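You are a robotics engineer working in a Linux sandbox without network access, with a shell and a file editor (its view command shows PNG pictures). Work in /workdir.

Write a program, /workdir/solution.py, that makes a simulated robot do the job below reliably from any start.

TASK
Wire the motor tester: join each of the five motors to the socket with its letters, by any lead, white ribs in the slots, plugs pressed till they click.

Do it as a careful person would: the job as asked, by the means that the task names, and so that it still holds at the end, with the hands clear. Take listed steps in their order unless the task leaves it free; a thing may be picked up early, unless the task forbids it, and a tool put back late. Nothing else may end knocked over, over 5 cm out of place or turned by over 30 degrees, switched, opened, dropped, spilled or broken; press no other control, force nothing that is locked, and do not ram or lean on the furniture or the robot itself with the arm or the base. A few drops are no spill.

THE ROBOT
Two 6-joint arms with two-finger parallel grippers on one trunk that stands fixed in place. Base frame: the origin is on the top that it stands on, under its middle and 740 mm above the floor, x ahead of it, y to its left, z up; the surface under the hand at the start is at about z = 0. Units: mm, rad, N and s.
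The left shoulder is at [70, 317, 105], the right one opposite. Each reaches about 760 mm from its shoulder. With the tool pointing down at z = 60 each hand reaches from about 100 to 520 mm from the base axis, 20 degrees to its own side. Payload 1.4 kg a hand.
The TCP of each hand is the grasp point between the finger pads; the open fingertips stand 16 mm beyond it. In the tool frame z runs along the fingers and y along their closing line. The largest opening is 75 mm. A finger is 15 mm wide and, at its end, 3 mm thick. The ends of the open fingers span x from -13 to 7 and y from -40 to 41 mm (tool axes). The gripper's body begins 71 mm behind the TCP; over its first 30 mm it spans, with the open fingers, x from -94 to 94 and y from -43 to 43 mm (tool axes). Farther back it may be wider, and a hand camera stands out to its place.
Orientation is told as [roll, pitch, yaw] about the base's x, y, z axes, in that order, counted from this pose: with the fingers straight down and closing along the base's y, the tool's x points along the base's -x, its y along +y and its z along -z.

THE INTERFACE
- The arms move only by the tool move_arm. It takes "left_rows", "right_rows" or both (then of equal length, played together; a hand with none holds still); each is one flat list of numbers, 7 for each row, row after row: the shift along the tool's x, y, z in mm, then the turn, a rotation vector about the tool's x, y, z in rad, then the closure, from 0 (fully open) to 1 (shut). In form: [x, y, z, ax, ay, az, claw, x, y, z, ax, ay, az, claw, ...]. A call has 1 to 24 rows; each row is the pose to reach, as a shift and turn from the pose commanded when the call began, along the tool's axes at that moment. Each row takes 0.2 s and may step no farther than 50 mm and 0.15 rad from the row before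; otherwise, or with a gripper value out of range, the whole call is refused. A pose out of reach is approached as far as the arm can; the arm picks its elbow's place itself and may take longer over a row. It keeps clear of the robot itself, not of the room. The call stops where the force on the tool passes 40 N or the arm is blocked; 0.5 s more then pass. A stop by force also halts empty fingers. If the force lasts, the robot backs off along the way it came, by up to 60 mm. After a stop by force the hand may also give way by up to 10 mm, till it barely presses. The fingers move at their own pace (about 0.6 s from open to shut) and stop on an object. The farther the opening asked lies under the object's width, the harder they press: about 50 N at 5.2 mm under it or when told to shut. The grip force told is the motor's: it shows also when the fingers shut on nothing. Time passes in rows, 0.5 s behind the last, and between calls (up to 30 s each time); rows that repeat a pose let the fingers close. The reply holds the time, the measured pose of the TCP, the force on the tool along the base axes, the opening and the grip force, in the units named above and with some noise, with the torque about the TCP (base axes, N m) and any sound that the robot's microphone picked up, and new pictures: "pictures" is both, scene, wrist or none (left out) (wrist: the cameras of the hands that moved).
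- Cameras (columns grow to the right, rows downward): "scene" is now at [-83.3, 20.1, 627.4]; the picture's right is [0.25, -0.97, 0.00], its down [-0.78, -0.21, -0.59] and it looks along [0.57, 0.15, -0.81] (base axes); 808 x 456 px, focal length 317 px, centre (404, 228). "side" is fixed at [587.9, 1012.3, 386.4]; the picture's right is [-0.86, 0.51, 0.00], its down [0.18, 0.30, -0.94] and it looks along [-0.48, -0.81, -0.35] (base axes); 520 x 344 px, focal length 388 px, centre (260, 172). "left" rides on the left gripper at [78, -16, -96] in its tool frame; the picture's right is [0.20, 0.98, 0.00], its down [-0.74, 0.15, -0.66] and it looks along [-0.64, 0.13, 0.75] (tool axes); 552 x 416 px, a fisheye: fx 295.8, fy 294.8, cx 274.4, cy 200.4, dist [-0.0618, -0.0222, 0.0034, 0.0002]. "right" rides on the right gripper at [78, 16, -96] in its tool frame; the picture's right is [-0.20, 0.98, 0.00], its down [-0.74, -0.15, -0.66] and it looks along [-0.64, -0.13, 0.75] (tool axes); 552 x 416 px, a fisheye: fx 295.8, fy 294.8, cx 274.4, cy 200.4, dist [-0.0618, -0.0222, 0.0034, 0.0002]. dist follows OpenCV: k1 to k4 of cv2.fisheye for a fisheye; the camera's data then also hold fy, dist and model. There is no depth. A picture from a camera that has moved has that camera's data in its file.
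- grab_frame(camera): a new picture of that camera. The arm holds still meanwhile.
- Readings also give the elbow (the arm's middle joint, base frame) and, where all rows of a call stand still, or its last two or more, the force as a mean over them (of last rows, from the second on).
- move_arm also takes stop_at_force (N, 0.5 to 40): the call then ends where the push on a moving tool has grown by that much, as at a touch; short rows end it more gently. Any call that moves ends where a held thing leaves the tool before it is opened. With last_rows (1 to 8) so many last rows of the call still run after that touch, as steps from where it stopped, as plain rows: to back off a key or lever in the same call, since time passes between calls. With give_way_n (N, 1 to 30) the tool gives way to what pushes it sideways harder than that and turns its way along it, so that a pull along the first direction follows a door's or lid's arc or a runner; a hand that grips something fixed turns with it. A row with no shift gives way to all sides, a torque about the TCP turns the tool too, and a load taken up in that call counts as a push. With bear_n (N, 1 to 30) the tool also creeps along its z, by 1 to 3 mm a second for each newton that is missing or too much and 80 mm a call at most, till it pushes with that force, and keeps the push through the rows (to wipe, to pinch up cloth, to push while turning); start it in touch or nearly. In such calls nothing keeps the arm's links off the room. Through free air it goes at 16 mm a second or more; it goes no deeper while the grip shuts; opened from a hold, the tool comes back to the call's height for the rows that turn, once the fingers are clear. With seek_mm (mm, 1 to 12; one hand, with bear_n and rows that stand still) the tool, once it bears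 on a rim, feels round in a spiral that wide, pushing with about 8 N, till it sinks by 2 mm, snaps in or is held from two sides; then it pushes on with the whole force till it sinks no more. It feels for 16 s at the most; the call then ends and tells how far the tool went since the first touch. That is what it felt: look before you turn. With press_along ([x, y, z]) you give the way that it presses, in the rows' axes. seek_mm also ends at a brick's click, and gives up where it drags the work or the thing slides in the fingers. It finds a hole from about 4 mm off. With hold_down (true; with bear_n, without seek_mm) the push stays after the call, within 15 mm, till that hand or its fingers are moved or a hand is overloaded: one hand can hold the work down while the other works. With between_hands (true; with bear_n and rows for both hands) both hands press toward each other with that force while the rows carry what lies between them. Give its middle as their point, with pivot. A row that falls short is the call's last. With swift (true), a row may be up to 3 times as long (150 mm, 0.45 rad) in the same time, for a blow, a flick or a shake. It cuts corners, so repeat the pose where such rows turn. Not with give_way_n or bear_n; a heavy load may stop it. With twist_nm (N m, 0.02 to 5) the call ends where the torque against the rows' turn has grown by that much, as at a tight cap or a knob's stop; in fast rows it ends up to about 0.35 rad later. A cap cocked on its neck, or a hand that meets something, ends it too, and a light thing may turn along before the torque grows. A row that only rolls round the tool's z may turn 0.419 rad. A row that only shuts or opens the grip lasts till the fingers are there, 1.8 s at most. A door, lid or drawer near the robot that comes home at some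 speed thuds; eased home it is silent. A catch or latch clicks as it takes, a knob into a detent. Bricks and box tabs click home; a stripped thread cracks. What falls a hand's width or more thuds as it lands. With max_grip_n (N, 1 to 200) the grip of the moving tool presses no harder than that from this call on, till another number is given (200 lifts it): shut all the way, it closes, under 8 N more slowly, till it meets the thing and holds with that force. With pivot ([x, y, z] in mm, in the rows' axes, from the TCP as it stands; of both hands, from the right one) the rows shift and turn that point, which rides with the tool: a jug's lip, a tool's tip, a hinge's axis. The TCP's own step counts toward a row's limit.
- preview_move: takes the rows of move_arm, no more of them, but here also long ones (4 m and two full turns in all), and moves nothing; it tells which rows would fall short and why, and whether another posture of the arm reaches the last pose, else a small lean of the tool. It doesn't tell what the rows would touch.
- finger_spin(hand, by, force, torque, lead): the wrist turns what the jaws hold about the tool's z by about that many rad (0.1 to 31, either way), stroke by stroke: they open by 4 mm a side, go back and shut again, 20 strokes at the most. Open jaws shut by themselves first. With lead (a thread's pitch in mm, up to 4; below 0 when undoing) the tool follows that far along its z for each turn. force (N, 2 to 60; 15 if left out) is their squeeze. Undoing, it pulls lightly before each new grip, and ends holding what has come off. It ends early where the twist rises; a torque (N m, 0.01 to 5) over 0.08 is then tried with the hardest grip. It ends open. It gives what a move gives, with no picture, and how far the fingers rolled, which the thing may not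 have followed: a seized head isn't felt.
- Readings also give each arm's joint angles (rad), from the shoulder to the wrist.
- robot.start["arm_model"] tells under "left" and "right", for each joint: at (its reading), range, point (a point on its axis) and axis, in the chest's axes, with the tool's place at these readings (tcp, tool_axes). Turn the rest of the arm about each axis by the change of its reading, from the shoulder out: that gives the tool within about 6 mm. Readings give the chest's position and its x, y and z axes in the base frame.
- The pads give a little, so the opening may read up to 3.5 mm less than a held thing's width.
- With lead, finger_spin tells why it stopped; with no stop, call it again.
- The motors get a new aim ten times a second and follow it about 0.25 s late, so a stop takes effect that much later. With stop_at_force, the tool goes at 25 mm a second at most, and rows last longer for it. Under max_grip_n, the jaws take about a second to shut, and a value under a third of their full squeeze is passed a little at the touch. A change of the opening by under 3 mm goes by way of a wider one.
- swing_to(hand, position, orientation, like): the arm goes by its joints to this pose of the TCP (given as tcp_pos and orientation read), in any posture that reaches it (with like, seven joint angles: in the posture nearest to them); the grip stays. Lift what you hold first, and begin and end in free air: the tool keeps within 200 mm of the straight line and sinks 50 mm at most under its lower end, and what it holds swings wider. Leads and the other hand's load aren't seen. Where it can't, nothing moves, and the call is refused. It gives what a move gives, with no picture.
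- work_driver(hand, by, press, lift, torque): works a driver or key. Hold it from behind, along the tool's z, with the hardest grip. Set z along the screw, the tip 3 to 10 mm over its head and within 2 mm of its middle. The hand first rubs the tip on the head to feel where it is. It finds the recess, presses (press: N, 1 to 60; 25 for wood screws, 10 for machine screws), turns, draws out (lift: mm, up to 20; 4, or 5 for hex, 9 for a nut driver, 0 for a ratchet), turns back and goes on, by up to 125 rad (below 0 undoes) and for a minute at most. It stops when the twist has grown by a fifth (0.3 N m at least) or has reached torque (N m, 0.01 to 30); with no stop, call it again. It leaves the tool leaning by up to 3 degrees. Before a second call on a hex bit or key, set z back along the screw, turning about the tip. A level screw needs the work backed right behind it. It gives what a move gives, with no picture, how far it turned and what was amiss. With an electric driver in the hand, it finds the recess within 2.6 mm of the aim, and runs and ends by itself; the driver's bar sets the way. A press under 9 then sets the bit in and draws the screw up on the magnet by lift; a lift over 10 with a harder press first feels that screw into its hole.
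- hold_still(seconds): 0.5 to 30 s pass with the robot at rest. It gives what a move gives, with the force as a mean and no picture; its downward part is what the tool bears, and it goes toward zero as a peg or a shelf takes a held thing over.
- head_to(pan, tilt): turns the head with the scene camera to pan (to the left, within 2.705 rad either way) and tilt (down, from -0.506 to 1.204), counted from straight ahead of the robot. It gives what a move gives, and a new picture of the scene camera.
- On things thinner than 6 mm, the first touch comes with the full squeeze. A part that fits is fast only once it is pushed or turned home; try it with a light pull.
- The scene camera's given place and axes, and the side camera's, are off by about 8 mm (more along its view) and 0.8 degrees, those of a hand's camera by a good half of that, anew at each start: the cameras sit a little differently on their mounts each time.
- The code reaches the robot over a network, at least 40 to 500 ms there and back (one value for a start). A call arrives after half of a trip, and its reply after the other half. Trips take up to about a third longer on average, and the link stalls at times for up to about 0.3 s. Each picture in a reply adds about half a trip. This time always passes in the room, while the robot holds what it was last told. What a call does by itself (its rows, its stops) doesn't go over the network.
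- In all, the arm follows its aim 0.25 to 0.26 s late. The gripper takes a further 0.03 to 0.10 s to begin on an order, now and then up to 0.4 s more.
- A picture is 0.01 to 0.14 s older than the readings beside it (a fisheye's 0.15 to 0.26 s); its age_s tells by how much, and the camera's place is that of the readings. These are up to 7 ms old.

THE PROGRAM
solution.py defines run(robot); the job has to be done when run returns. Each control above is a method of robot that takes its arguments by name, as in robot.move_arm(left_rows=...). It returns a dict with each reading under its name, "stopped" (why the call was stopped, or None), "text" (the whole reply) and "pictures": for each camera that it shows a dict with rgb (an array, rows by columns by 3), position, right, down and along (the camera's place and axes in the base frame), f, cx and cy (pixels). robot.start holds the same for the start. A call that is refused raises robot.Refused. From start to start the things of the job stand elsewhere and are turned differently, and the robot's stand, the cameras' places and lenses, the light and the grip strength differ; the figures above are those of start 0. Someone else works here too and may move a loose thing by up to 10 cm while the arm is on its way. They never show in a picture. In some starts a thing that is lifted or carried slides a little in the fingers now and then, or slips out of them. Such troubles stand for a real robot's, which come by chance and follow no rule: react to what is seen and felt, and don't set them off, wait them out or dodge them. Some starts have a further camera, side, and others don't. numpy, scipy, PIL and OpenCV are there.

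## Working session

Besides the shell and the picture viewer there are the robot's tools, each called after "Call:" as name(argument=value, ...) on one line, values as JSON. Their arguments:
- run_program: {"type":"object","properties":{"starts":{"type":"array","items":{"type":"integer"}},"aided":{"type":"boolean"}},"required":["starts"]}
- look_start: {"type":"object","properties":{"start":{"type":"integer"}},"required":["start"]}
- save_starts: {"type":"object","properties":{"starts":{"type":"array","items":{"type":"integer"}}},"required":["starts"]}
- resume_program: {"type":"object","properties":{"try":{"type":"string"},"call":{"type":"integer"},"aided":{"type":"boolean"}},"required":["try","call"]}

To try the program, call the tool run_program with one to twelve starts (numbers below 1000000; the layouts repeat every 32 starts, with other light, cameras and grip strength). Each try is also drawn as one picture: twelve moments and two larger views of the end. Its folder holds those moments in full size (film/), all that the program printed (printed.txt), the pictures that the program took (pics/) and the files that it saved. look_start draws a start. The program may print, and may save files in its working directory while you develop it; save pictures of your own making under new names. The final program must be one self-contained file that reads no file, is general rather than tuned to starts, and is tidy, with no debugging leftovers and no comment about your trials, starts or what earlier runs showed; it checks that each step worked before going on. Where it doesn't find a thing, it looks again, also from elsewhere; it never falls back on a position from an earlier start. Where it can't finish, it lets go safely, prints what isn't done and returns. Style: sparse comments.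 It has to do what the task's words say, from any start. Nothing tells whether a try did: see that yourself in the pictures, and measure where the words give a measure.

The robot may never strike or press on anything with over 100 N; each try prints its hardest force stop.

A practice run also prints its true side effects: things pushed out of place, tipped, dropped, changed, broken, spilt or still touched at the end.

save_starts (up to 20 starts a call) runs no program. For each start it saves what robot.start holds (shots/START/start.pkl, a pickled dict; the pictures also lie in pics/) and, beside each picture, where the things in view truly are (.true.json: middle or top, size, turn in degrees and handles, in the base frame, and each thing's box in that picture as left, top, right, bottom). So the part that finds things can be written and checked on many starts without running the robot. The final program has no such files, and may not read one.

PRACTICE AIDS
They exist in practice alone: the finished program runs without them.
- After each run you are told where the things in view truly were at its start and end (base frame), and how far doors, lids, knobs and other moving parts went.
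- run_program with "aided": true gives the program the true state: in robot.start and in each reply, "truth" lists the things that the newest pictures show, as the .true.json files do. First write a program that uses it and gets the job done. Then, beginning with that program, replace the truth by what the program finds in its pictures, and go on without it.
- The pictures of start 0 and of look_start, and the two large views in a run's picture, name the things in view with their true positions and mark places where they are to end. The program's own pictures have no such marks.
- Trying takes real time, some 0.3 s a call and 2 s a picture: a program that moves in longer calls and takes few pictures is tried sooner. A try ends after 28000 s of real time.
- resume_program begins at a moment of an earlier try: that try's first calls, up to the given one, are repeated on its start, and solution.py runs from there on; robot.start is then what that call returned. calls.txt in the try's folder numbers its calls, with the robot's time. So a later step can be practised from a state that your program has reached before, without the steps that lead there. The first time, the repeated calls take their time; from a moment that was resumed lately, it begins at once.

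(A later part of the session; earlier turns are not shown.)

```bash
cd /workdir && cat src/s3_plug.py
```

```text
# ---------------------------------------------------------------- plugs and fingers
PLUG = [block((-6.3, 6.3), (-8.05, 8.05), (-16, 6), 1.25), block((-4.1, 4.1), (-6.9, 6.9), (6, 16), 0.4),
        block((0, 5.7), (-1.6, 1.6), (6, 16))]
RELIEF = block((-2.8, 2.8), (-2.8, 2.8), (-26, -16), 1.5)
RIB = np.array([[6.35, y, z] for y in (-1.83, 1.83) for z in (-14.75, 5.2)])

def finger(width, side, sections=((16, -4.6, 2.76), (-2, -20.8, 5.9))):
    return np.array([[x, side * (width / 2 + y), z] for z, back, thick in sections for x in (6.55, back) for y in (0.1, thick)])

def finger_hulls(cam, X, width, sides=(-1, 1)):
    return [hull(cam, apply(X, finger(width, side, sections))) for side in sides
            for sections in (((16, -4.6, 2.76), (-2, -20.8, 5.9)), ((-2, -20.8, 5.9), (-55, -55, 26)))]

def fit_fingers(cam, rgb, X, width, bench):
    """Pose of the tool in the camera's frame from the outlines of the fingertips, and the share of them found."""
    image = rgb.astype(np.float32)
    dark = np.clip((0.5 - image[..., 0] / bench[0]) / 0.15 + 0.5, 0, 1).astype(np.float32)
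    def edge_points(X, side):
        P, N = outline(cam, X, [finger(width, side)], step=1.5)
        return P[P[:, 2] > -1.9], N[P[:, 2] > -1.9]
    shifts = np.stack(np.meshgrid(np.arange(-28, 29.0), np.arange(-28, 29.0)), -1).reshape(-1, 1, 2)
    tips, seen = np.array([[6.5, side * (width / 2 + 1), 14] for side in (-1, 1)]), []
    for side, tip in zip((-1, 1), tips):
        P, N = edge_points(X, side)
        U = project(cam, apply(X, P))
        score = (sample(dark, U - 1.5 * N + shifts) - sample(dark, U + 2 * N + shifts)).mean(1)
        seen.append(project(cam, apply(X, tip)) + shifts[score.argmax(), 0])
    place = lambda x: pose(rot(x[3:]), np.zeros(3)) @ X @ pose(p=x[:3])
    prior = lambda x: x * [0.05, 0.05, 0.05, 60, 60, 60]
    x = gauss_newton(lambda x: np.r_[(project(cam, apply(place(x), tips)) - seen).ravel(), prior(x) * 3], np.zeros(6), 0, 1)[0]
    for reach in (4, 2, 2):
        P, N = (np.concatenate(v) for v in zip(*[edge_points(place(x), side) for side in (-1, 1)]))
        U = project(cam, apply(place(x), P))
        at, strength = find_edges(image, dark, U, N, reach)
        k = strength > 0.5
        E = (U + at[:, None] * N)[k]
        x, r, _ = gauss_newton(lambda x: np.r_[((project(cam, apply(place(x), P[k])) - E) * N[k]).sum(1), prior(x)], x, k.sum(), 0.5)
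    return place(x), (np.abs(r[:-6]) < 0.6).sum() / len(P)


class View:
    """A picture with the pose of its camera and the outlines of what hides part of it."""

    def __init__(self, cam, C, bench, hidden=()):
        self.cam, self.C, self.X, self.bench, self.hidden = cam, C, inv(C), bench, hidden
        self.image, self.likes = cam['rgb'].astype(np.float32), {}

    def like(self, colour):
        if colour not in self.likes:
            self.likes[colour] = likeness(self.image, colour, self.bench).astype(np.float32)
        return self.likes[colour]

    def pixels(self, P):
        return project(self.cam, apply(self.X, P))

    def patches(self, colour):
        """Where patches of this colour and of about a plug's size are, if they lie on something."""
        mask = cv2.morphologyEx(np.uint8(self.like(colour) > 0.5), cv2.MORPH_CLOSE, np.ones((7, 7), np.uint8))
        _, _, stats, centres = cv2.connectedComponentsWithStats(mask)
        found = []
        for area, centre in zip(stats[1:, cv2.CC_STAT_AREA], centres[1:]):
            eye, d = self.C[:3, 3], self.C[:3, :3] @ ray(self.cam, centre)
            if area < 25 or d[2] > -0.3:
                continue
            line = eye + np.arange(60.0, 700, 2)[:, None] * d
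            p = line[np.argmax(line[:, 2] < support(line) + 7)]
            if 70 < area * (norm(p - eye) / self.cam['f']) ** 2 < 1500:
                found.append(p)
        return found

    def plug_edges(self, colour, P, reach):
        """Points on the plug's outline and its rib's, their normals, the pixels found for them, and which way they grow."""
        X, like, found = self.X @ P, self.like(colour), []
        facing = -X[:3, 0] @ X[:3, 3] > 0.3 * norm(X[:3, 3])
        for parts, inside, grow in [(PLUG, like, 1)] + [([RIB], 1 - like, 0)] * int(facing):
            points, N = outline(self.cam, X, parts, self.hidden)
            if len(points):
                U = project(self.cam, apply(X, points))
                at, strength = find_edges(self.image, inside, U, N, reach if grow else min(reach, 3))
                found.append(np.c_[points, N, U + at[:, None] * N, np.full(len(at), grow)][strength > 0.35])
        return np.concatenate(found + [np.zeros((0, 8))])

    def plug_match(self, colour, P):
        """0..1: how well the picture shows a plug of this colour with the pose P."""
        X, S = self.X @ P, 3
        U = project(self.cam, apply(X, np.concatenate(PLUG + [RELIEF])))
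        low, high = np.maximum(U.min(0) - 6, 0).astype(int), np.minimum(U.max(0) + 7, self.image.shape[1::-1]).astype(int)
        if (high - low).min() < 8:
            return 0.0

        def mask(outlines):
            m = np.zeros(((high - low) * S)[::-1], np.uint8)
            for U in outlines:
                cv2.fillConvexPoly(m, np.int32(((U - low + 0.5) * S - 0.5) * 16), 255, shift=4)
            return cv2.resize(m, tuple(high - low), interpolation=cv2.INTER_AREA) / 255.0
        body, rib, relief = (mask(hull(self.cam, apply(X, V))[1] for V in parts) for parts in (PLUG, [RIB], [RELIEF]))
        rib *= -X[:3, 0] @ apply(X, RIB[0]) > 0
        if X[:3, 2] @ apply(X, [0, 0, -16]) > 0:
            body *= 1 - relief
        relief *= 1 - body
        shown = 1 - mask(h[1] for h in self.hidden)
        box = slice(low[1], high[1]), slice(low[0], high[0])
        like, want = self.like(colour)[box] * shown, body * (1 - rib) * shown
        near = cv2.dilate(np.uint8(body > 0.5), np.ones((9, 9), np.uint8))
        light = self.image[box].max(-1) / self.bench[0]
        weight = (near + 2 * cv2.dilate(rib, np.ones((3, 3)))) * np.clip(light / 0.08 - 1, 0.2, 1)
        overlap = (np.minimum(like, want) * weight).sum() / ((np.maximum(like, want) * weight).sum() + 20)
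        return overlap * (0.85 + 0.15 * (((light < 0.42) * relief * shown).sum() + 2) / ((relief * shown).sum() + 4))


def fit_plug(views, colour, place, x, prior, reaches=(6, 3, 2, 2)):
    """Fit x so that a plug with the pose place(x) lies on its edges in the views. Gives x and how well it matches."""
    x = np.r_[x, 0]
    for reach in reaches:
        edges = [v.plug_edges(colour, place(x[:-1]), reach) for v in views]
        count = sum(len(e) for e in edges)
        if count < 10:
            return x[:-1], 0.0

        def residual(x):
            P = place(x[:-1])
            gaps = [((v.pixels(apply(P, e[:, :3])) - e[:, 5:7]) * e[:, 3:5]).sum(1) + x[-1] * e[:, 7] for v, e in zip(views, edges)]
            return np.concatenate(gaps + [prior(x[:-1]), x[-1:] * 2])
        x = gauss_newton(residual, x, count, 0.25 * reach, 2)[0]
    return x[:-1], np.mean([v.plug_match(colour, place(x[:-1])) for v in views])


def refit_plug(view, colour, P, stiffness=(0.02, 0.02, 0.02, 2, 2, 2), reaches=(6, 3, 2, 2)):
    x, match = fit_plug([view], colour, lambda x: P @ twist(x), np.zeros(6), lambda x: x * stiffness, reaches)
    return P @ twist(x), match


def slid(view, P, height):
    """The pose P moved along the line of sight to this height."""
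    d = P[:3, 3] - view.C[:3, 3]
    return shifted(P, d * (height - P[2, 3]) / d[2])


def height_over_support(P):
    corners = apply(P, np.concatenate(PLUG))
    return (corners[:, 2] - support(corners)).min()


def grounded(view, P):
    """One picture tells distance poorly, so a plug that seems to be near a surface is taken to lie on it."""
    gap = height_over_support(P)
    return slid(view, P, P[2, 3] - gap) if -14 < gap < 9 else P


def identify_plug(view, colour, p, earlier=()):
    """The pose of the plug whose patch is at p, and how well it matches this view and the earlier ones."""
    fits = []
    for roll in range(4):
        guesses = [pose(rot([0, 0, yaw]) @ rot([0, dip, 0]) @ axes(UP, [1, 0, 0]) @ rot([0, 0, roll * np.pi / 2]), p)
                   for yaw in rad(np.arange(0, 360, 20)) for dip in rad([0, 30, 60])]
        guesses = [grounded(view, slid(view, P, P[2, 3] - 0.5 * height_over_support(P))) for P in guesses]
        guesses.sort(key=lambda P: -view.plug_match(colour, P))
        fits += [refit_plug(view, colour, P) for P in guesses[:7]]
    rated = []
    for P, match in sorted(fits, key=lambda f: -f[1])[:10]:
        doubt = np.clip((abs(height_over_support(P)) - 8) / 200, 0, 0.05)
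        P = grounded(view, P)
        matches = [refit_plug(v, colour, P, (0.1, 0.1, 0.1, 60, 60, 60))[1] for v in earlier]
        rated.append((P, np.mean([match] + matches) - doubt))
    return max(rated, key=lambda f: f[1])


class Hold:
    """How a plug sits between the fingers: its middle, its swing about the closing line, and its roll in quarter turns."""
    HINGE = np.array([2.5, 0.0, -15.3])

    def __init__(self, middle, swing, roll):
        self.middle, self.swing, self.roll = np.array(middle, float), swing, roll
        self.pose = pose(rot([0, swing, 0]) @ rot([0, 0, roll * np.pi / 2]), middle)
        self.nose = apply(self.pose, [0, 0, 16])
        self.width = 12.6 if roll % 2 else 16.1

    @classmethod
    def by_tail(cls, swing, roll, depth=6.0):
        """The hold from which the plug turns upright into the middle of the pads."""
        side = np.clip(swing / rad(30), -1, 1)
        return cls([0.5 * side - 1, 0, depth] - rot([0, swing, 0]) @ (cls.HINGE * [side, 0, 1]), swing, roll)

    def hinge(self, side):
        """The point of the tool about which the plug turns when its nose is pushed from this side."""
        return self.middle + rot([0, self.swing, 0]) @ (self.HINGE * [side, 0, 1])

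    def swung(self, swing):
        hinge = self.hinge(np.sign(self.swing - swing))
        return Hold(hinge + rot([0, swing - self.swing, 0]) @ (self.middle - hinge), swing, self.roll)


def fit_hold(view, colour, guesses):
    """The best hold near any of these, from a view in the tool's frame, and how well it matches."""
    fits = []
    for g in guesses:
        def place(x):
            R = rot([0, g.swing + x[3], 0]) @ rot([x[4], 0, 0]) @ rot([0, 0, g.roll * np.pi / 2 + x[5]])
            return pose(R, g.middle - 10 * g.pose[:3, 2] + x[:3] + 10 * R[:, 2])
        x, match = fit_plug([view], colour, place, np.zeros(6), lambda x: x * [0.05, 0.5, 0.15, 1.5, 10, 10])
        swing = g.swing + x[3]
        fits.append((Hold(apply(place(x), [0, 0, 16]) - rot([0, swing, 0]) @ [0, 0, 16], swing, g.roll), match))
    return max(fits, key=lambda f: f[1])
```

```bash
cd /workdir && cat src/s4_arm.py src/s5_plan.py
```

```text
# ---------------------------------------------------------------- the arm
JOINTS = [0, 1, 3, 4, 5, 6]
FRICTION = np.array([5.0, 9.0, 10.0, 7.0, 7.0, 7.0]) / 1000
STIFFNESS = np.array([80.0, 80, 80, 10, 10, 10]) * 1000
MASSES = [(1, 0.8), (1, 0.4), (2, 0.5), (2, 0.4), (3, 0.4), (5, 0.9)]


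class Chain:
    """The left arm's kinematics as its motors read them, in the base frame."""

    def __init__(self, start):
        model, chest = start['arm_model']['left'], np.array(start['chest position'], float)
        self.zero, self.range, self.points, self.axes = (np.array(model[k], float)[JOINTS] for k in ('at', 'range', 'point', 'axis'))
        self.points += chest
        self.axes /= norm(self.axes, axis=1, keepdims=True)
        self.tool = pose(axes(np.array(model['tool_axes'][0]), model['tool_axes'][2]), chest + model['tcp'])

    def links(self, q):
        M, A, P = np.eye(4), [], []
        for axis, point, angle in zip(self.axes, self.points, q - self.zero):
            A.append(M[:3, :3] @ axis)
            P.append(M[:3, :3] @ point + M[:3, 3])
            R = rot(axis * angle)
            M = M @ pose(R, point - R @ point)
        return M @ self.tool, np.array(A), np.array(P)

    def forward(self, q):
        return self.links(q)[0]

    def inverse(self, G, q):
        """Joint angles near q that give G, whatever the joints' ranges; None if there are none."""
        for _ in range(40):
            M, A, P = self.links(q)
            miss = np.r_[(G[:3, 3] - M[:3, 3]) / 200, rotvec(G[:3, :3] @ M[:3, :3].T)]
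            if np.abs(miss).max() < 1e-4:
                return q
            J = np.vstack([np.cross(A, M[:3, 3] - P).T / 200, A.T])
            step = np.linalg.solve(J.T @ J + 1e-4 * np.eye(6), J.T @ miss)
            q = q + step * min(1, 0.5 / np.abs(step).max())
        return None

    def seed(self, G):
        """Joint angles to start the search for G from."""
        out = np.arctan2(*(G[:3, 3] - self.points[0])[1::-1])
        return np.array([-out, 0.2, 1.9, 1.2, np.pi / 2, (np.arctan2(G[1, 0], G[0, 0]) - out) % (2 * np.pi) - np.pi])

    def room(self, q):
        """How much nearer (mm) the hand may come to its own shoulder."""
        M, _, (foot, shoulder, elbow, *_) = self.links(q)
        camera, tcp, *sides = apply(M, [[78, -16, -96], [0, 0, 0], [0, 40, -85], [0, -40, -85]])
        return min(norm(camera - shoulder) - 75, from_segment(camera, shoulder, elbow) - 62,
                   from_segment(tcp, foot * [1, 1, 0], foot) - 102, *(from_segment(p, shoulder, elbow) - 73 for p in sides))

    def slack(self, q):
        """Distance of the joints from their nearest stop."""
        return min((q - self.range[:, 0]).min(), (self.range[:, 1] - q).min())

    def load(self, q):
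        """Rough torque of the arm's own weight at each joint."""
        M, A, P = self.links(q)
        centres = [(P[1] + P[2]) / 2, P[2], (P[2] + P[3]) / 2, P[3], P[4], apply(M, [0, 0, -110])]
        levers = np.array(centres)[:, None] - P
        weights = np.array([[m * (k <= last) for k in range(6)] for last, m in MASSES]) * 9.81e-3
        return (weights * (levers[..., 0] * A[:, 1] - levers[..., 1] * A[:, 0])).sum(0)


class Calibration:
    """Where the tool and its camera truly are, fitted to the hand camera's views of the tester.

    Unknowns: the base's pose, the joints' offsets, their sag under load and the camera's mount.
    """
    MEAN = np.r_[0, 0, 0, 0, 0.012, 0, np.zeros(6), 0.001, 0.003, 0.007, 0.015, np.zeros(6)]
    SPREAD = np.r_[20, 12, 5, 0.008, 0.008, 0.03, 0.01, 0.015, 0.025, 0.07, 0.035, 0.035,
                   0.0005, 0.002, 0.005, 0.006, 0.8, 0.8, 0.8, 0.007, 0.007, 0.007]
    SCATTER = np.diag(np.repeat([0.5, 0.0025], 3) ** 2)

    def __init__(self, chain, board, mount):
        self.chain, self.board, self.first_mount, self.views = chain, board, mount, []
        self.x = np.zeros(len(self.MEAN))
        self.base, self.offsets, self.sag, self.mount = self.unpack(self.x)

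    def unpack(self, x):
        mount = self.first_mount @ pose(rot(x[19:22]))
        return inv(self.board) @ twist(x[:6]), x[6:12], np.r_[0, x[12:16], 0], shifted(mount, x[16:19])

    def tool(self, q):
        return self.base @ self.chain.forward(q + self.offsets + self.sag * self.chain.load(q))

    def joints(self, G):
        G = inv(self.base) @ G
        true = self.chain.inverse(G, self.chain.seed(G))
        return None if true is None else true - self.offsets - self.sag * self.chain.load(true - self.offsets)

    def add(self, q, X, information):
        values, vectors = np.linalg.eigh(information @ np.linalg.inv(np.eye(6) + self.SCATTER @ information))
        self.views.append((q, self.chain.load(q), inv(X), (vectors * np.sqrt(np.maximum(values, 0))).T))
        self.views = self.views[:8] + self.views[8:][-24:]

        def residual(x):
            base, offsets, sag, mount = self.unpack(x)
            misses = [root @ untwist(inv(base @ self.chain.forward(q + offsets + sag * load) @ mount) @ seen)
                      for q, load, seen, root in self.views]
            return np.r_[np.ravel(misses), (x - self.MEAN) / self.SPREAD]
        few = len(self.views) < 5
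        self.x = gauss_newton(residual, self.x, 6 * len(self.views), 30 if few else 3, 4 if few else 1)[0]
        self.base, self.offsets, self.sag, self.mount = self.unpack(self.x)


class Blocked(Exception):
    """The arm was stopped or could not get where it was sent."""


class Arm:
    def __init__(self, robot, board):
        self.robot, self.chain, self.sounds = robot, Chain(robot.start), ''
        self.read(robot.start)
        self.command, self.claw = self.q, 1 - min(self.width, 75) / 75
        mount = inv(self.chain.forward(self.q)) @ camera_pose(robot.start['pictures']['left'])
        self.calibration = Calibration(self.chain, board, mount)
        self.synchronise()

    def read(self, reply):
        R = Rotation.from_euler('xyz', reply['left_orientation']).as_matrix() @ np.diag([-1.0, 1, -1])
        q = np.array(reply['left_joint angles'])[JOINTS]
        exact = self.chain.inverse(pose(R, reply['left_tcp_pos']), q)
        self.q = q if exact is None else exact
        self.width, self.reply = reply['left_grip_width'], reply
        self.picture = reply['pictures'].get('left')
        self.sounds += str(reply.get('heard') or '')

    def synchronise(self):
        """Make the commanded pose, from which rows count, the one that was last read."""
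        self.command, reply = self.q, self.reply
        try:
            self.read(self.robot.swing_to(hand='left', position=reply['left_tcp_pos'], orientation=reply['left_orientation'],
                                          like=reply['left_joint angles']))
        except self.robot.Refused:
            dbg('swing refused')
            pass

    @property
    def tool(self):
        return self.calibration.tool(self.q)

    @property
    def foot(self):
        return apply(self.calibration.base, self.chain.points[0]) * [1, 1, 0]

    def reaches(self, G, slack=0.04):
        q = self.calibration.joints(G)
        return q is not None and self.chain.slack(q) > slack and self.chain.room(q) > 0

    def eased(self, G):
        """A pose near G that the arm can take."""
        for _ in range(25):
            q, out = self.calibration.joints(G), unit((G[:3, 3] - self.foot) * [1, 1, 0])
            if q is None:
                G = pose(rot(np.cross(out, UP) * 0.08) @ G[:3, :3], G[:3, 3] - 8 * out)
            elif q[3] > self.chain.range[3, 1] - 0.03:
                G = pose(rot(np.cross(out, UP) * (q[3] - self.chain.range[3, 1] + 0.04)) @ G[:3, :3], G[:3, 3])
            elif self.chain.room(q) < 4:
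                G = shifted(G, out * (8 - self.chain.room(q)))
            else:
                break
        return G

    def follow(self, path, width=None, look=False, rest=0, **options):
        """Run through these joint angles."""
        if width is not None:
            self.claw = 1 - width / 75
        path = list(path) + [path[-1]] * (rest + 2 * look)
        while path:
            part, path = path[:24], path[24:]
            back = inv(self.chain.forward(self.command))
            rows = [float(v) for q in part for v in (*untwist(back @ self.chain.forward(q)), self.claw)]
            self.read(self.robot.move_arm(left_rows=rows, pictures='wrist' if look and not path else 'none', **options))
            self.command = part[-1]
            if self.reply['stopped'] or 'out of reach' in self.reply['text']:
                reason = self.reply['stopped'] or 'out of reach'
                self.synchronise()
                raise Blocked(reason)

    def between(self, a, b, step=35.0, turn=0.13):
        """Joint angles from a to b, close enough to each other to be rows."""
        n = 1
        while True:
            path = [a + (b - a) * k / n for k in range(n + 1)]
            poses = [self.chain.forward(q) for q in path]
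            moves = np.array([untwist(inv(u) @ v) for u, v in zip(poses, poses[1:])])
            over = max(norm(moves[:, :3], axis=1).max() / step, norm(moves[:, 3:], axis=1).max() / turn)
            if over <= 1:
                return path[1:]
            n = max(n + 1, int(n * over))

    def aim(self, q, start, force):
        """The command that brings the soft joints from `start` to rest at q, with the fingertips exerting this force."""
        M, A, P = self.chain.links(q + self.calibration.offsets)
        torque = np.cross(A, apply(M, [0, 0, 30]) - P) @ (force @ self.calibration.base[:3, :3])
        q = q + FRICTION * np.clip((q - start) / 0.0015, -1, 1) + torque / STIFFNESS
        return np.clip(q, self.chain.range[:, 0] + 0.004, self.chain.range[:, 1] - 0.004)

    def go(self, poses, step=35.0, turn=0.13, forces=None, **options):
        """Move through these poses of the tool; step and turn, per row, may be given for each of them."""
        path, last, n = [self.command], self.q, len(poses)
        forces = np.zeros((n, 3)) if forces is None else forces
        for G, force, s, t in zip(poses, forces, np.broadcast_to(step, n), np.broadcast_to(turn, n)):
            q = self.calibration.joints(G)
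            if q is None:
                raise Blocked('out of reach')
            path += self.between(path[-1], self.aim(q, last, force), s, t)
            last = q
        self.follow(path[1:], **options)

    def route(self, G, height):
        """Poses that lead up from here, across at this height, and to above G."""
        ends = [self.eased(shifted(M, UP * max(0, height - M[2, 3]))) for M in (self.tool, G)]
        a, b = (self.calibration.joints(M) for M in ends)
        if a is None or b is None:
            raise Blocked('out of reach')
        n = int(np.abs(b - a).max() / 0.45) + 1
        across = [self.calibration.tool(a + (b - a) * k / n) for k in range(1, n)]
        return [ends[0]] + [self.eased(shifted(M, UP * max(0, height - M[2, 3]))) for M in across] + [ends[1]]

    def travel(self, G, height, **options):
        poses = self.route(G, height)
        self.go(poses + [G], step=[35] * len(poses) + [22], **options)

    def grip(self, width, **options):
        self.follow([self.command], width=width, rest=1, **options)


# ---------------------------------------------------------------- planning
SOCKET_AXES = axes(np.array([-1.0, 0, 0]), -UP)
WALLS = ([(np.array([x, side * 132.5, 0]), np.array([0, -side, 0.0])) for side in (1, -1) for x in (-86, -68, -48)]
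         + [(np.array([x, y, 0]), np.array([n, 0, 0.0])) for x, n in ((-34.5, -1), (-101.5, 1)) for y in range(-100, 101, 50)])
HINGE_HEIGHT = 43.0
LEAD_REACH = 270.0


def fingertips(width):
    """Points on the fingers' last 18 mm."""
    return np.array([[x, side * (width / 2 + y), z] for side in (-1, 1)
                     for z, back, thick in ((16, -4.6, 2.8), (7, -13, 4.4), (-2, -21, 5.9))
                     for x in np.linspace(6.5, back, 3) for y in (0, thick)])


def hand(width):
    """Points on the rest of the hand and its camera."""
    fingers = [[x, side * (width / 2 + y), z] for side in (-1, 1) for z, back, thick in ((-19, -32, 12), (-37, -43, 19), (-55, -60, 26))
               for x in np.linspace(6.5, back, 4) for y in (0, thick)]
    body = [[x, y, z] for x in (-94, -68, -42, -16, 10) for y in (-43, -20, 0, 20, 43) for z in (-71, -101, -190)]
    camera = [[x, y, z] for x in (40, 64, 92) for y in (-30, -2) for z in (-82, -110)]
    return np.array(fingers + body + camera, float)


def seated_pose(socket, depth=10.0):
    return pose(SOCKET_AXES, SOCKETS[socket] + (16 - depth) * UP)


class Planner:
    def __init__(self, arm, seated):
        self.arm, self.seated = arm, seated

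    def clearance(self, P):
        """Least distance of these points from the tester, the seated plugs, the arm's foot and the mast."""
        solids = np.array([*SOLIDS] + [[SOCKETS[s] - (6.3, 8, 0), SOCKETS[s] + (6.3, 8, 32)] for s in self.seated])
        d = np.maximum(solids[:, 0] - P[:, None], P[:, None] - solids[:, 1])
        gaps = [(norm(np.maximum(d, 0), axis=-1) + np.minimum(d.max(-1), 0)).min(), P[:, 2].min()]
        mast = self.arm.calibration.base[:3, 3]
        for centre, radius, top in ((self.arm.foot, 45, 130), (mast, 54, 55), (mast, 34, 600)):
            gaps.append(np.maximum(norm(P[:, :2] - centre[:2], axis=1) - radius, P[:, 2] - top).min())
        return min(gaps)

    def crowding(self, G, width):
        """0 where the hand has ample room, over 1 where it would touch something."""
        P = apply(G, hand(width))
        sign = np.minimum(P[:, 0] - 140 - 0.55 * P[:, 2], 310 - np.abs(P[:, 1])).max()
        return max(0, 1 - self.clearance(P) / 12) + np.clip(sign / 60, 0, 0.5)

    def swings(self, socket, roll):
        """The swings at which a plug held with this roll can be pressed into the socket."""
        good = []
        for swing in rad(np.arange(-24, 25, 4)):
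            hold = Hold.by_tail(swing, roll, 10)
            poses = [seated_pose(socket, d) @ inv(hold.pose) for d in (-15, 10, 28)]
            if all(self.arm.reaches(G) for G in poses) and self.crowding(poses[1], 24) < 0.8:
                good.append(swing)
        return good

    def pivot_path(self, hold, goal, wall, lean):
        """Tool poses that turn the plug to the swing `goal` with its nose against the wall."""
        (point, inward), side = wall, np.sign(hold.swing - goal)
        first = -side * lean if abs(hold.swing - goal) > rad(35) else -goal
        slant = side * (hold.swing + first)
        poses = []
        for t in np.linspace(1, 0, int(slant / rad(8)) + 2):
            angle = slant * t
            height = HINGE_HEIGHT - 31 * (1 - np.cos(angle)) - 2 * np.sin(angle) + 6 * np.sin(angle) * (1 - np.cos(angle))
            R = leaning(side * inward, first + (-goal - first) * np.clip(1 - 3 * t, 0, 1))
            back = 31.3 * np.sin(angle) + (hold.width < 14) * 1.8 + 3.5 * np.cos(angle)
            poses.append(pose(R, point - back * inward + height * UP - R @ hold.hinge(side)))
        return poses, slant

    def pivot(self, hold, goal, start, socket, anchor):
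        """The best wall to turn the plug against: (cost, tool poses, direction of the push), or None."""
        options = []
        for wall in WALLS:
            if anchor is not None and norm((wall[0] - anchor)[:2]) > LEAD_REACH:
                continue
            detour = norm((wall[0] - start)[:2]) + 0.5 * norm((wall[0] - SOCKETS[socket])[:2])
            for lean in rad([20, 10, 0] if abs(hold.swing - goal) > rad(35) else [0]):
                poses, slant = self.pivot_path(hold, goal, wall, lean)
                options.append((detour / 300 + 2.5 * max(0, slant - rad(50)), poses, wall[1]))
        best = None
        for cost, poses, inward in sorted(options, key=lambda o: o[0]):
            if best and cost > best[0]:
                break
            keys = [shifted(poses[0], -7 * inward), poses[-2], shifted(poses[-1], 14 * inward)]
            if all(self.arm.reaches(G, 0.03) for G in keys):
                crowding = max(self.crowding(G, 16) for G in (poses[0], poses[-2], poses[-1]))
                if crowding < 1 and (not best or cost + crowding < best[0]):
                    best = cost + crowding, poses, inward
        return best

    def grasp_pose(self, P, swing, roll):
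        """(tool pose, hold, cost) for a plug with the pose P, or None."""
        closing = P[:3, :3] @ rot([0, 0, -roll * np.pi / 2])[:, 1]
        for turn in rad([0, 8, -8, 16, -16, 24, -24, 32, -32]):
            if abs((rot(P[:3, 2] * turn) @ closing)[2]) < 0.22:
                break
        else:
            return None
        hold = Hold.by_tail(swing, roll)
        G = P @ pose(rot([0, 0, turn])) @ inv(hold.pose)
        if -G[2, 2] < np.cos(rad(27)):
            return None
        for lift in np.arange(0, 7, 0.5):
            if self.clearance(apply(shifted(G, lift * UP), np.r_[fingertips(24), fingertips(16)])) > 0.4:
                G = shifted(G, lift * UP)
                return G, Hold(apply(inv(G), P[:3, 3]), swing, roll), abs(turn) + max(0, lift - 2.5) / 4
        return None

    def grasps(self, P):
        """(cost, tool pose, hold) of every way to take the plug."""
        found = []
        for roll in range(4):
            for swing in rad(np.arange(-110, 111, 5)):
                grasp = self.grasp_pose(P, swing, roll)
                if grasp is None:
                    continue
                G, hold, cost = grasp
                crowding = self.crowding(G, 26)
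                if crowding < 1 and self.arm.reaches(G, 0.05) and self.arm.reaches(shifted(G, 30 * UP), 0.02):
                    steep = max(0, np.arccos(-G[2, 2]) - rad(21))
                    found.append((cost + crowding + 0.8 * abs(swing) + 3 * steep + 0.1 * (roll % 2), G, hold))
        return sorted(found, key=lambda g: g[0])

    def choose(self, P, socket, anchor):
        """(cost, hold, whether the plug can then be plugged in) of the best grasp, or None."""
        grasps, swings, best, tried = self.grasps(P), {}, None, set()
        for cost, G, hold in grasps:
            if hold.roll not in swings:
                swings[hold.roll] = self.swings(socket, hold.roll)
            if not swings[hold.roll] or hold.roll in tried:
                continue
            tried.add(hold.roll)
            if not fits(hold.swing, swings[hold.roll]):
                pivot = self.pivot(hold, middle_swing(swings[hold.roll]), P[:3, 3], socket, anchor)
                if pivot is None:
                    continue
                cost += 0.5 * pivot[0] + 0.3 * (hold.swing < 0)
            cost += 0.1 * max(0, 5 - len(swings[hold.roll]))
            if best is None or cost < best[0]:
                best = cost, hold, True
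        return best or (grasps and (grasps[0][0] + 5, grasps[0][2], False)) or None

    def lookout(self, p, towards):
        """A tool pose from which the camera sees the point p well, with its side as near to `towards` as may be."""
        options = []
        for angle in rad(np.arange(0, 360, 20)):
            h = heading(angle)
            for height in (70, 100, 130):
                G = self.arm.eased(pose(leaning(h, rad(8)), p + height * UP - 22 * h))
                if self.arm.reaches(G, 0.02) and self.clearance(apply(G, np.r_[fingertips(40), hand(40)])) > 15:
                    camera = G @ self.arm.calibration.mount
                    sight = self.clearance(p + np.linspace(0.12, 0.6, 12)[:, None] * (camera[:3, 3] - p))
                    off = np.arccos(unit(apply(inv(camera), p)) @ [0, -0.3, 0.95])
                    options.append((height / 80 + max(0, 10 - sight) / 4 + 3 * max(0, off - 0.2) - 0.5 * h @ towards, G))
                    break
        return min(options, key=lambda o: o[0])[1] if options else None

    def resting_place(self, hold, anchor, others):
        """A tool pose that lays the held plug down across the line to the arm's foot, where it can be taken from either side."""
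        here, side, options = self.arm.tool, np.sign(hold.swing) or 1, []
        lean = side * np.clip(np.pi / 2 - abs(hold.swing), rad(-20), rad(22))
        for x in range(-120, 101, 20):
            for y in range(-320, 321, 20):
                p = np.array([x, y, 0.0])
                span = 200 if anchor is None else norm((p - anchor)[:2])
                if span > LEAD_REACH or abs(y) < 205 and abs(x) > 10:
                    continue
                inward = np.arctan2(*(self.arm.foot - p)[1::-1])
                for turn in rad([-103, 103]):
                    h = heading(inward + turn)
                    natural = here[:3, 0] * side if anchor is None else unit((p - anchor) * [1, 1, 0])
                    near = min([norm((p - o)[:2]) for o in others] + [60])
                    cost = (norm((p - here[:3, 3])[:2]) / 200 - side * h @ natural + max(0, 190 - span) / 60
                            + (60 - near) / 15 + 0.7 * (abs(y) < 205))
                    options.append((cost, p, h))
        for _, p, h in sorted(options, key=lambda o: o[0])[:80]:
            R = leaning(h, lean)
            G = pose(R, p - R @ hold.middle)
            P = apply(G, np.r_[fingertips(24), apply(hold.pose, np.concatenate(PLUG))])
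            G = shifted(G, UP * (0.5 - (P[:, 2] - support(P)).min()))
            if G[2, 3] < 55 and self.arm.reaches(G) and self.crowding(G, 26) < 0.3:
                return G
        return None


def fits(swing, swings):
    return min(abs(swing - s) for s in swings) < rad(5)


def middle_swing(swings):
    """The swing nearest to straight that leaves some room to both sides."""
    low, high = min(swings) + rad(6), max(swings) - rad(6)
    return np.clip(0, low, high) if low < high else (low + high) / 2
```

```bash
cd /workdir && cat src/s6_job.py src/dbg.py dev.py show.py
```

```text
# ---------------------------------------------------------------- the job
LIGHT_GRIP, FIRM_GRIP = 3, 40
CARRY_HEIGHT, CLEAR_HEIGHT = 145.0, 200.0
SURVEY = [((-45, 80, 150), 180), ((-45, -100, 150), 160), ((-70, -260, 140), 130), ((-70, 260, 140), 215), ((-20, 0, 130), 180)]
SEARCH = [((-10, 270, 150), 270), ((-10, -270, 150), 90), ((-110, 300, 150), 200), ((-110, -300, 150), 140), ((-45, 0, 170), 180),
          ((90, 110, 170), 200), ((90, -110, 170), 160), ((-150, 200, 150), 270), ((-150, -200, 150), 90)]


class Failed(Exception):
    """A step did not work; the plug has to be looked for again."""


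class Wiring:
    def __init__(self, robot):
        self.robot, self.marks = robot, landmarks({})
        self.seated, self.sightings, self.bench = {}, {colour: [] for colour in HUES}, None
        self.arm = Arm(robot, self.find_tester())
        self.plan = Planner(self.arm, self.seated)
        self.calibrate()

    # ---- seeing
    def find_tester(self):
        picture, (pan, tilt) = self.robot.start['pictures']['scene'], self.robot.start['head pan, tilt']
        best = search_board(picture, self.marks)
        for turn in (0.25, 0.5, -0.2):
            if best[0] > 0.7:
                break
            best = max(best, search_board(self.robot.head_to(pan=pan + turn, tilt=tilt)['pictures']['scene'], self.marks),
                       key=lambda b: b[0])
        if best[0] < 0.35:
            raise Failed('the tester is not in sight')
        return best[1]

    def visit(self, place, angle, **options):
        G = self.arm.eased(pose(leaning(heading(rad(angle)), 0), place))
        self.arm.travel(G, CLEAR_HEIGHT if self.seated else CARRY_HEIGHT, look=True, **options)

    def calibrate(self):
        """Look over the tester and the leads; fit the camera's mount and the arm's errors, and read the letters."""
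        arm, c, shots, fixes = self.arm, self.arm.calibration, [], []
        for place, angle in SURVEY:
            self.visit(place, angle, width=30)
            shots.append((arm.q, arm.picture))
        colours = [b for b in (bench_colour(p['rgb']) for _, p in shots) if b is not None]
        self.bench = np.median(colours, 0)
        X, share = fit_fingers(arm.picture, np.max([p['rgb'] for _, p in shots], 0), inv(c.mount), arm.width, self.bench)
        if share > 0.5:
            c.first_mount = c.mount = inv(X)
        dbg('fingers', share, c.mount[:3, 3], self.bench)
        for k in [0, 1, 4, 2, 3] + list(range(5, 5 + len(SEARCH))):
            if k >= len(shots):
                self.visit(*SEARCH[(k - 1) % len(SEARCH)])
                shots.append((arm.q, arm.picture))
            q, picture = shots[k]
            reach, doubt = (30, (15, 0.07)) if len(fixes) < 2 else (12, (6, 0.03))
            fix = track_board(picture, inv(c.tool(q) @ c.mount), self.marks, reach, doubt)
            dbg('  cal', k, fix and fix[2], fix and untwist(inv(c.tool(q) @ c.mount) @ inv(fix[0])) * [1, 1, 1, 57, 57, 57])
            if fix and fix[2] >= 6:
                c.add(q, *fix[:2])
                fixes.append((picture, fix[0]))
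            self.names = read_names(fixes) if k >= 3 and k != 4 and len(fixes) >= 3 else None
            if self.names:
                break
        else:
            raise Failed("the tester's letters can't be read")
        self.marks = landmarks(self.names)
        for q, picture in shots:
            self.note(View(picture, c.tool(q) @ c.mount, self.bench, finger_hulls(picture, inv(c.mount), arm.width)))

    def note(self, view):
        """Remember where loose plugs show in this view."""
        taken = view.pixels(np.array([seated_pose(s)[:3, 3] + 5 * UP for s in self.seated]).reshape(-1, 3))
        for colour, places in self.sightings.items():
            if list(self.seated.values()).count(colour) < 2:
                for p in view.patches(colour):
                    limit = 14 * view.cam['f'] / norm(p - view.C[:3, 3])
                    if abs(p[0]) < 300 and abs(p[1]) < 430 and not (norm(taken - view.pixels(p), axis=1) < limit).any():
                        places[:] = [p] + [o for o in places if norm(o - p) > 24]

    def view(self, held=False):
        """The last picture, placed by the tester where that shows; with the tool's pose by the same reckoning."""
        arm, c = self.arm, self.arm.calibration
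        C = arm.tool @ c.mount
        fix = track_board(arm.picture, inv(C), self.marks, 4, (1.5, 0.008)) or track_board(arm.picture, inv(C), self.marks, 9, (4, 0.02))
        dbg('   fix', fix and fix[2], fix and untwist(inv(C) @ inv(fix[0])) * [1, 1, 1, 57, 57, 57], 'lag', (arm.q - arm.command) * 1000)
        if fix and fix[2] >= 4:
            c.add(arm.q, *fix[:2])
        self.seen_tool = inv(fix[0]) @ inv(c.mount) if fix else arm.tool
        view = View(arm.picture, arm.tool @ c.mount, self.bench, finger_hulls(arm.picture, inv(c.mount), arm.width))
        if not held:
            self.note(view)
        return view

    def see_hold(self, colour, guesses):
        arm = self.arm
        if not 10 < arm.width < 17.5:
            raise Failed(f'the fingers stand {arm.width} mm apart')
        mount = arm.calibration.mount
        view = View(arm.picture, mount, self.bench, finger_hulls(arm.picture, inv(mount), arm.width, (-1,)))
        hold, match = fit_hold(view, colour, guesses)
        dbg('  held', hold.middle, round(deg(hold.swing)), hold.roll, round(match, 2), 'w', arm.width, arm.reply['left_finger_force'], truth(self, colour))
        snap(view, hold.pose, f'held {match:.2f}')
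        if match < 0.35:
            raise Failed('no plug shows between the fingers')
        return hold

    def examine(self, colour, p, anchor):
        """Poses of the loose plugs of this colour about p, from close by."""
        arm, views = self.arm, []
        towards = np.array([0, -np.sign(p[1]), 0]) if anchor is None else unit(arm.foot - p * [1, 1, 0])
        for look in range(3):
            G = self.plan.lookout(p, towards)
            if G is None:
                break
            arm.travel(G, (CLEAR_HEIGHT if self.seated else CARRY_HEIGHT) if look == 0 else G[2, 3] + 30, width=40, look=True)
            self.sightings[colour] = [o for o in self.sightings[colour] if norm(o - p) > 35]
            before = list(self.sightings[colour])
            view = self.view()
            near = [o for o in self.sightings[colour] if not any(o is b for b in before) and norm(o - p) < 110]
            near.sort(key=lambda o: norm(o - p))
            found = [identify_plug(view, colour, o, views) for o in near[:2]]
            for P, m in found:  # dbg
                dbg('  plug', P[:3, 3], 'nose', P[:3, 2], 'rib', P[:3, 0], round(m, 2), truth(self, colour)); snap(view, P, f'plug {m:.2f}')
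            sure = [P for P, match in found if match > (0.72 if look == 0 else 0.5) and (look or P[2, 0] > 0.9)]
            if sure:
                return sure
            if not near or look and max(m for _, m in found) < 0.35:
                break
            p, views = near[0], views + [view]
            turns = [rot([0, 0, a]) @ G[:3, 0] for a in rad([80, -80])]
            towards = max(turns, key=lambda h: h @ (arm.foot - p))
        self.sightings[colour] = [o for o in self.sightings[colour] if norm(o - p) > 35]
        return []

    def find(self, colour, anchor):
        """Poses of loose plugs of this colour: first where they were last seen, then anywhere."""
        centre = anchor if anchor is not None else np.mean(self.sightings[colour] or [np.zeros(3)], 0)
        places = sorted(SEARCH, key=lambda s: norm((s[0] - centre)[:2]))
        for place in [None] + places:
            if place:
                self.visit(*place, width=40)
                self.view()
            for _ in range(4):
                likely = [p for p in self.sightings[colour] if anchor is None or norm(p - anchor) < 380]
                if not likely:
                    break
                found = self.examine(colour, likely[0], anchor)
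                if found:
                    return found
        raise Failed(f'no loose {colour} plug is in sight')

    # ---- handling
    def pick(self, colour, P, hold, force):
        """Take the plug, looking twice more on the way down."""
        arm = self.arm
        for height, width in ((34, 36), (13, 26)):
            G = self.plan.grasp_pose(P, hold.swing, hold.roll)
            if G is None:
                raise Failed('no room for the fingers')
            G = shifted(G[0], height * UP)
            if height > 20:
                arm.travel(G, G[2, 3] + 35, width=width, look=True)
            else:
                arm.go([G], step=12, width=width, look=True)
            view = self.view()
            lying = abs(height_over_support(P)) < 1
            starts = [P] + [slid(view, pose(P[:3, :3], o), P[2, 3]) for o in view.patches(colour) if norm(o - P[:3, 3]) < 22]
            Q, match = max((refit_plug(view, colour, S, (0.05, 0.05, 0.05, 6, 6, 12)) for S in starts), key=lambda f: f[1])
            dbg('  near', Q[:3, 3], Q[:3, 2], Q[:3, 0], round(match, 2), 'gap', round(height_over_support(Q), 1), truth(self, colour))
            snap(view, Q, f'near {match:.2f}')
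            if match < 0.45:
                raise Failed('the plug is not where it was')
            P = grounded(view, Q) if lying else Q
        grasp = self.plan.grasp_pose(P, hold.swing, hold.roll)
        if grasp is None:
            raise Failed('no room for the fingers')
        G, hold, _ = grasp
        arm.go([G], step=5, rest=1)
        dbg('  down', (arm.tool - G)[:3, 3], hold.middle, arm.reply['left_contact_force'])
        arm.grip(0, max_grip_n=force)
        if arm.width > 17.5:
            dbg('  stalled', arm.width)
            arm.go([shifted(arm.tool, 1.2 * UP)], rest=1)
            arm.grip(0)
        if not 10 < arm.width < 17.5:
            raise Failed(f'the fingers closed to {arm.width} mm')
        arm.go([arm.eased(shifted(G, 40 * UP))], step=14, look=True)
        self.sightings[colour] = [o for o in self.sightings[colour] if norm(o - P[:3, 3]) > 24]
        rolls = [hold.roll] if abs(arm.width + 0.3 - hold.width) < 1.8 else [(hold.roll + 1) % 4, (hold.roll + 3) % 4]
        return self.see_hold(colour, [Hold(hold.middle + [d, 0, 0], hold.swing, roll) for roll in rolls for d in (0, -3, 3)])

    def stand_up(self, colour, hold, socket, anchor):
        """Turn the lightly held plug against a wall of the box until it suits the socket."""
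        arm, swings = self.arm, self.plan.swings(socket, hold.roll)
        for push in (3.0, 4.0, 5.5):
            if not swings or fits(hold.swing, swings):
                break
            goal = middle_swing(swings)
            pivot = self.plan.pivot(hold, goal, arm.tool[:3, 3], socket, anchor)
            if pivot is None:
                break
            _, poses, inward = pivot
            dbg('  pivot', round(pivot[0], 2), poses[0][:3, 3], inward, 'goal', round(deg(goal)), deg(np.array(swings))[[0, -1]])
            start = shifted(poses[0], -7 * inward)
            outside = abs(arm.tool[1, 3]) > 135 and arm.tool[1, 3] * inward[1] < 0
            arm.travel(start, 85 if outside and abs(arm.tool[0, 3] - start[0, 3]) < 90 else CARRY_HEIGHT - 20 * outside)
            arm.go([poses[0]] + poses, step=5, turn=0.08, forces=[0 * inward] + [push * inward] * len(poses), rest=1)
            dbg('  wall', (arm.tool - poses[-1])[:3, 3], deg(rotvec(poses[-1][:3, :3].T @ arm.tool[:3, :3])), truth(self, colour))
            away = shifted(poses[-1], -7 * inward)
            arm.go([poses[-1], away, arm.eased(shifted(away, 45 * UP))], step=[8, 8, 20], look=True)
            turned = [hold.swung(goal + (hold.swing - goal) * t) for t in (-0.15, 0, 0.2, 0.5, 0.8)]
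            hold = self.see_hold(colour, [Hold(h.middle + [d, 0, 0], h.swing, h.roll) for h in turned for d in (0, -4, 4)])
        return hold, swings

    def lay_down(self, colour, hold, anchor):
        arm = self.arm
        G = self.plan.resting_place(hold, anchor, [p for c, places in self.sightings.items() if c != colour for p in places[:2]])
        if G is None:
            raise Failed('no place to lay the plug')
        dbg('  lay', G[:3, 3], G[:3, 0])
        arm.travel(shifted(G, 10 * UP), CARRY_HEIGHT if support(np.linspace(G[:3, 3], arm.tool[:3, 3], 12)).max() > 9 else 60)
        arm.go([G], step=6)
        self.let_go()
        self.sightings[colour].insert(0, apply(G, hold.middle))

    def let_go(self):
        arm = self.arm
        arm.grip(max(arm.width, 16) + 10, max_grip_n=FIRM_GRIP)
        G = arm.tool
        arm.go([shifted(G, 25 * UP), arm.eased(shifted(G, 70 * UP))], step=[12, 25])

    def press_in(self, colour, hold, socket, swings):
        """Line the nose up with the socket along the camera's line of sight, and press till it clicks."""
        arm, rim = self.arm, SOCKETS[socket]

        def tool_at(depth, sight=UP):
            swing = np.clip(hold.swing, min(swings), max(swings))
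            R = SOCKET_AXES @ Hold(hold.middle, swing, hold.roll).pose[:3, :3].T
            return pose(R, rim - sight * depth / sight[2] - R @ hold.nose)

        def measure():
            self.view(held=True)
            guesses = [Hold(hold.middle + d, hold.swing + s, hold.roll)
                       for d, s in (([0, 0, 0], 0), ([4, 0, 0], 0.2), ([-4, 0, 0], -0.2), ([0, 0, 4], 0))]
            return self.see_hold(colour, guesses)
        sight = unit(tool_at(0)[:3, :3] @ (arm.calibration.mount[:3, 3] - hold.nose))
        arm.travel(tool_at(-16, sight), CARRY_HEIGHT, look=True, max_grip_n=FIRM_GRIP)
        for attempt in range(4):
            hold = measure()
            if min(abs(hold.swing - s) for s in swings) > rad(10):
                raise Failed('the plug has turned in the fingers')
            for _ in range(3):
                arm.go([arm.tool @ inv(self.seen_tool) @ tool_at(-4, sight)], step=6, look=True)
                hold = measure()
                eye = (self.seen_tool @ arm.calibration.mount)[:3, 3]
                d = apply(self.seen_tool, hold.nose) - eye
                miss = eye + d * (rim[2] - eye[2]) / d[2] - rim
                dbg('  miss', miss, 'nose', eye + d - rim)
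                if norm(miss) < 1.3:
                    break
            local, arm.sounds = arm.tool @ inv(self.seen_tool), arm.sounds.replace('snap', '')
            entry = tool_at(1.5, sight)
            poses = [local @ G for G in (entry, tool_at(4), tool_at(6), tool_at(9), tool_at(10))]
            arm.go(poses, step=4, forces=np.outer([0, 1.5, 6, 11, 15], -UP), rest=1)
            if 'snap' not in arm.sounds:
                arm.go(poses[-1:], step=4, forces=[-21 * UP], rest=1)
            dbg('  pressed', arm.sounds, apply(inv(local) @ arm.tool, hold.nose) - rim, arm.reply['left_contact_force'], truth(self, colour))
            if 'snap' in arm.sounds:
                self.seated[socket] = colour
                arm.go([arm.tool], forces=[-3 * UP], step=8)
                return self.let_go()
            arm.go([arm.tool, local @ tool_at(-6), local @ tool_at(-14, sight)], step=8, look=True)
        raise Failed('the plug does not click')

    def plug_in(self, colour, socket):
        """Seat a loose plug of this colour in the socket."""
        for attempt in range(7):
            anchor = next((SOCKETS[s] for s, c in self.seated.items() if c == colour), None)
            hold = None
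            dbg('==', colour, socket, attempt, 't', self.arm.reply['clock'])
            try:
                options = [(self.plan.choose(P, socket, anchor), P) for P in self.find(colour, anchor)]
                options = [(o[0] - abs(P[0, 3]) / 300, o[1], o[2], P) for o, P in options if o]
                if not options:
                    raise Failed('the plug is out of reach')
                cost, planned, usable, P = min(options, key=lambda o: o[0])
                dbg('  grasp', round(cost, 2), round(deg(planned.swing)), planned.roll, usable)
                hold = self.pick(colour, P, planned, LIGHT_GRIP)
                if usable:
                    hold, swings = self.stand_up(colour, hold, socket, anchor)
                    if swings and fits(hold.swing, swings):
                        return self.press_in(colour, hold, socket, swings)
                self.lay_down(colour, hold, anchor)
            except (Failed, Blocked) as trouble:
                print(f'{self.names[socket]}, {colour} lead: {trouble}')
                self.recover(colour, hold, anchor)
        raise Failed(f'the {colour} lead could not be plugged in at {self.names[socket]}')

    def recover(self, colour, hold, anchor):
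        """Put down what is in the hand, and get clear."""
        try:
            if hold is not None and 10 < self.arm.width < 17.5:
                self.arm.go([self.arm.eased(shifted(self.arm.tool, 25 * UP))], step=10)
                return self.lay_down(colour, hold, anchor)
        except (Failed, Blocked):
            pass
        try:
            self.let_go()
        except Blocked:
            pass

    def wire(self):
        pairs = {name: [s for s in SOCKETS if self.names[s] == name] for name in NAMES}
        pairs = sorted(pairs.values(), key=lambda pair: -sum(SOCKETS[s][1] for s in pair))
        places = {colour: np.median(seen[:4] or [np.zeros(3)], 0) for colour, seen in self.sightings.items()}
        cost = [[sum(norm(SOCKETS[s] - p) ** 2 for s in pair) for p in places.values()] for pair in pairs]
        colours = [list(places)[j] for j in linear_sum_assignment(cost)[1]]
        dbg(self.sightings, colours)
        for k in (2, 1, 3, 0, 4):
            for socket in sorted(pairs[k], key=lambda s: -norm(SOCKETS[s] - places[colours[k]])):
                try:
                    self.plug_in(colours[k], socket)
                except Failed as trouble:
                    print(trouble)

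    def park(self):
        self.arm.travel(self.arm.eased(pose(leaning([-1, -1], 0), (-40, 290, 240))), 240)


def run(robot):
    try:
        job = Wiring(robot)
    except (Failed, Blocked) as trouble:
        return print('Nothing is wired:', trouble)
    job.wire()
    job.park()
    finish(job)  # dbg
import pickle as _pickle, time as _time
np.set_printoptions(suppress=True,precision=1,linewidth=250)
_log=[]; _snaps=[]
def dbg(*a):
    open('log.txt','a').write(' '.join(str(x) for x in a)+'\n')
def deg(x): return np.degrees(x)
def truth(job,col):
    B=inv(job.arm.calibration.board)
    return ' '.join(f"<{apply(B,t['centre']).round()} y{t['yaw']:.0f} t{t['tilt']}>" for t in job.arm.reply.get('truth',[]) if t['name']==col+' lead plug')
def draw(v,P,r=45,s=3,text='',parts=None):
    m=v.pixels(P[:3,3]).round().astype(int); im=cv2.copyMakeBorder(np.ascontiguousarray(v.cam['rgb'][...,::-1]),r,r,r,r,0); m=np.clip(m,0,np.array(v.cam['rgb'].shape[1::-1])-1)
    t=cv2.resize(im[m[1]:m[1]+2*r,m[0]:m[0]+2*r],None,fx=s,fy=s,interpolation=cv2.INTER_CUBIC); X=v.X@P; t=(255*(t/255.)**.75).astype(np.uint8)
    for V in parts or PLUG+[RELIEF]+[RIB]*int(-X[:3,0]@X[:3,3]>0):
        h=hull(v.cam,apply(X,V)); cv2.polylines(t,[np.int32(((h[1]-m+r+.5)*s-.5)*16)],True,(0,255,255),1,cv2.LINE_AA,4)
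    cv2.putText(t,text,(3,14),0,.45,(255,255,255),1); return t
def snap(v,P,text):
    n=len(_snaps); _snaps.append(n); cv2.imwrite(f'snap{n:03d}.jpg',draw(v,P,s=2,text=f'{n} {text}')); dbg('      snap',n)
    _log.append((text,{k:x for k,x in v.cam.items() if k!='rgb'},cv2.imencode('.png',v.cam['rgb'])[1],v.C,v.bench,v.hidden,P))
def finish(job):
    _pickle.dump(_log,open('views.pkl','wb')); print('seated',len(job.seated),'t',job.arm.reply['clock'])
    job.robot.grab_frame(camera='scene')
    try: job.robot.grab_frame(camera='side')
    except Exception: pass
import glob,json,pickle,sys,time
for f in sorted(glob.glob('/workdir/src/s[0-9]*.py'))+['/workdir/src/dbg.py']: exec(compile(open(f).read(),f,'exec'))
def load(p):
    p=p.replace('.png','')
    c=json.load(open(p+'.json')); c['rgb']=cv2.cvtColor(cv2.imread(p+'.png'),cv2.COLOR_BGR2RGB); return c
def mosaic(ims,n,out='/workdir/v/a.png'):
    h=max(i.shape[0] for i in ims); w=max(i.shape[1] for i in ims); M=np.zeros(((len(ims)+n-1)//n*h,n*w,3),np.uint8)
    for k,i in enumerate(ims):
        if i.ndim==2: i=cv2.cvtColor(i,cv2.COLOR_GRAY2BGR)
        M[k//n*h:k//n*h+i.shape[0],k%n*w:k%n*w+i.shape[1]]=i
    cv2.imwrite(out,M)
def draw(v,P,r=45,s=4,text='',parts=None):
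    m=v.pixels(P[:3,3]).round().astype(int); im=cv2.copyMakeBorder(v.cam['rgb'][...,::-1],r,r,r,r,0); m=np.clip(m,0,np.array(v.cam['rgb'].shape[1::-1])-1)
    t=cv2.resize(im[m[1]:m[1]+2*r,m[0]:m[0]+2*r],None,fx=s,fy=s,interpolation=cv2.INTER_CUBIC); X=v.X@P
    for V in parts or PLUG+[RELIEF]+[RIB]*int(-X[:3,0]@X[:3,3]>0):
        h=hull(v.cam,apply(X,V)); cv2.polylines(t,[np.int32(((h[1]-m+r+.5)*s-.5)*16)],True,(0,255,255),1,cv2.LINE_AA,4)
    cv2.putText(t,text,(3,14),0,.5,(255,255,255),1); return t
def dbg(*a): print(*a)
class Fake:
    class Refused(Exception): pass
    def __init__(s,k): s.start=pickle.load(open(f'/workdir/shots/{k}/start.pkl','rb'))
    def swing_to(s,**a): return s.start
def fake(k):
    B=pickle.load(open('/workdir/boards.pkl','rb'))[k]; B=B[-1] if isinstance(B,tuple) else B
    arm=Arm(Fake(k),B); return arm,Planner(arm,{}),B
def true_plugs(k,B):
    out={}
    for f in glob.glob(f'/workdir/shots/{k}/pics/*.true.json'):
        for t in json.load(open(f))['things']:
            if t['name'].endswith('lead plug'):
                y=rad(t['yaw']); out[(t['name'].split()[0],tuple(t['centre']))]=inv(B)@pose(axes(UP,[np.sin(y),-np.cos(y),0]),np.array(t['centre'])+[0,0,.3])
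    return out
import sys,glob
from util import *
# show.py run pattern-list [scale] [ncol] [x0,y0,x1,y1]
run=glob.glob(f'runs/{sys.argv[1]}*')[0]; fs=[]
for p in sys.argv[2].split(','): fs+=sorted(glob.glob(f'{run}/pics/{p}*.png'))
s=float(sys.argv[3]) if len(sys.argv)>3 else 1; n=int(sys.argv[4]) if len(sys.argv)>4 else 3
b=[int(v) for v in sys.argv[5].split(',')] if len(sys.argv)>5 else None
ims=[]
for f in fs:
    im=cv2.imread(f)
    if b and 'left' in f: im=im[b[1]:b[3],b[0]:b[2]]
    im=cv2.resize(im,None,fx=s,fy=s,interpolation=cv2.INTER_CUBIC if s>1 else cv2.INTER_AREA); cv2.putText(im,f.split('/')[-1][:-4],(3,14),0,.5,(0,0,255),1); ims.append(im)
mosaic(ims,n,'v/a.png')
```

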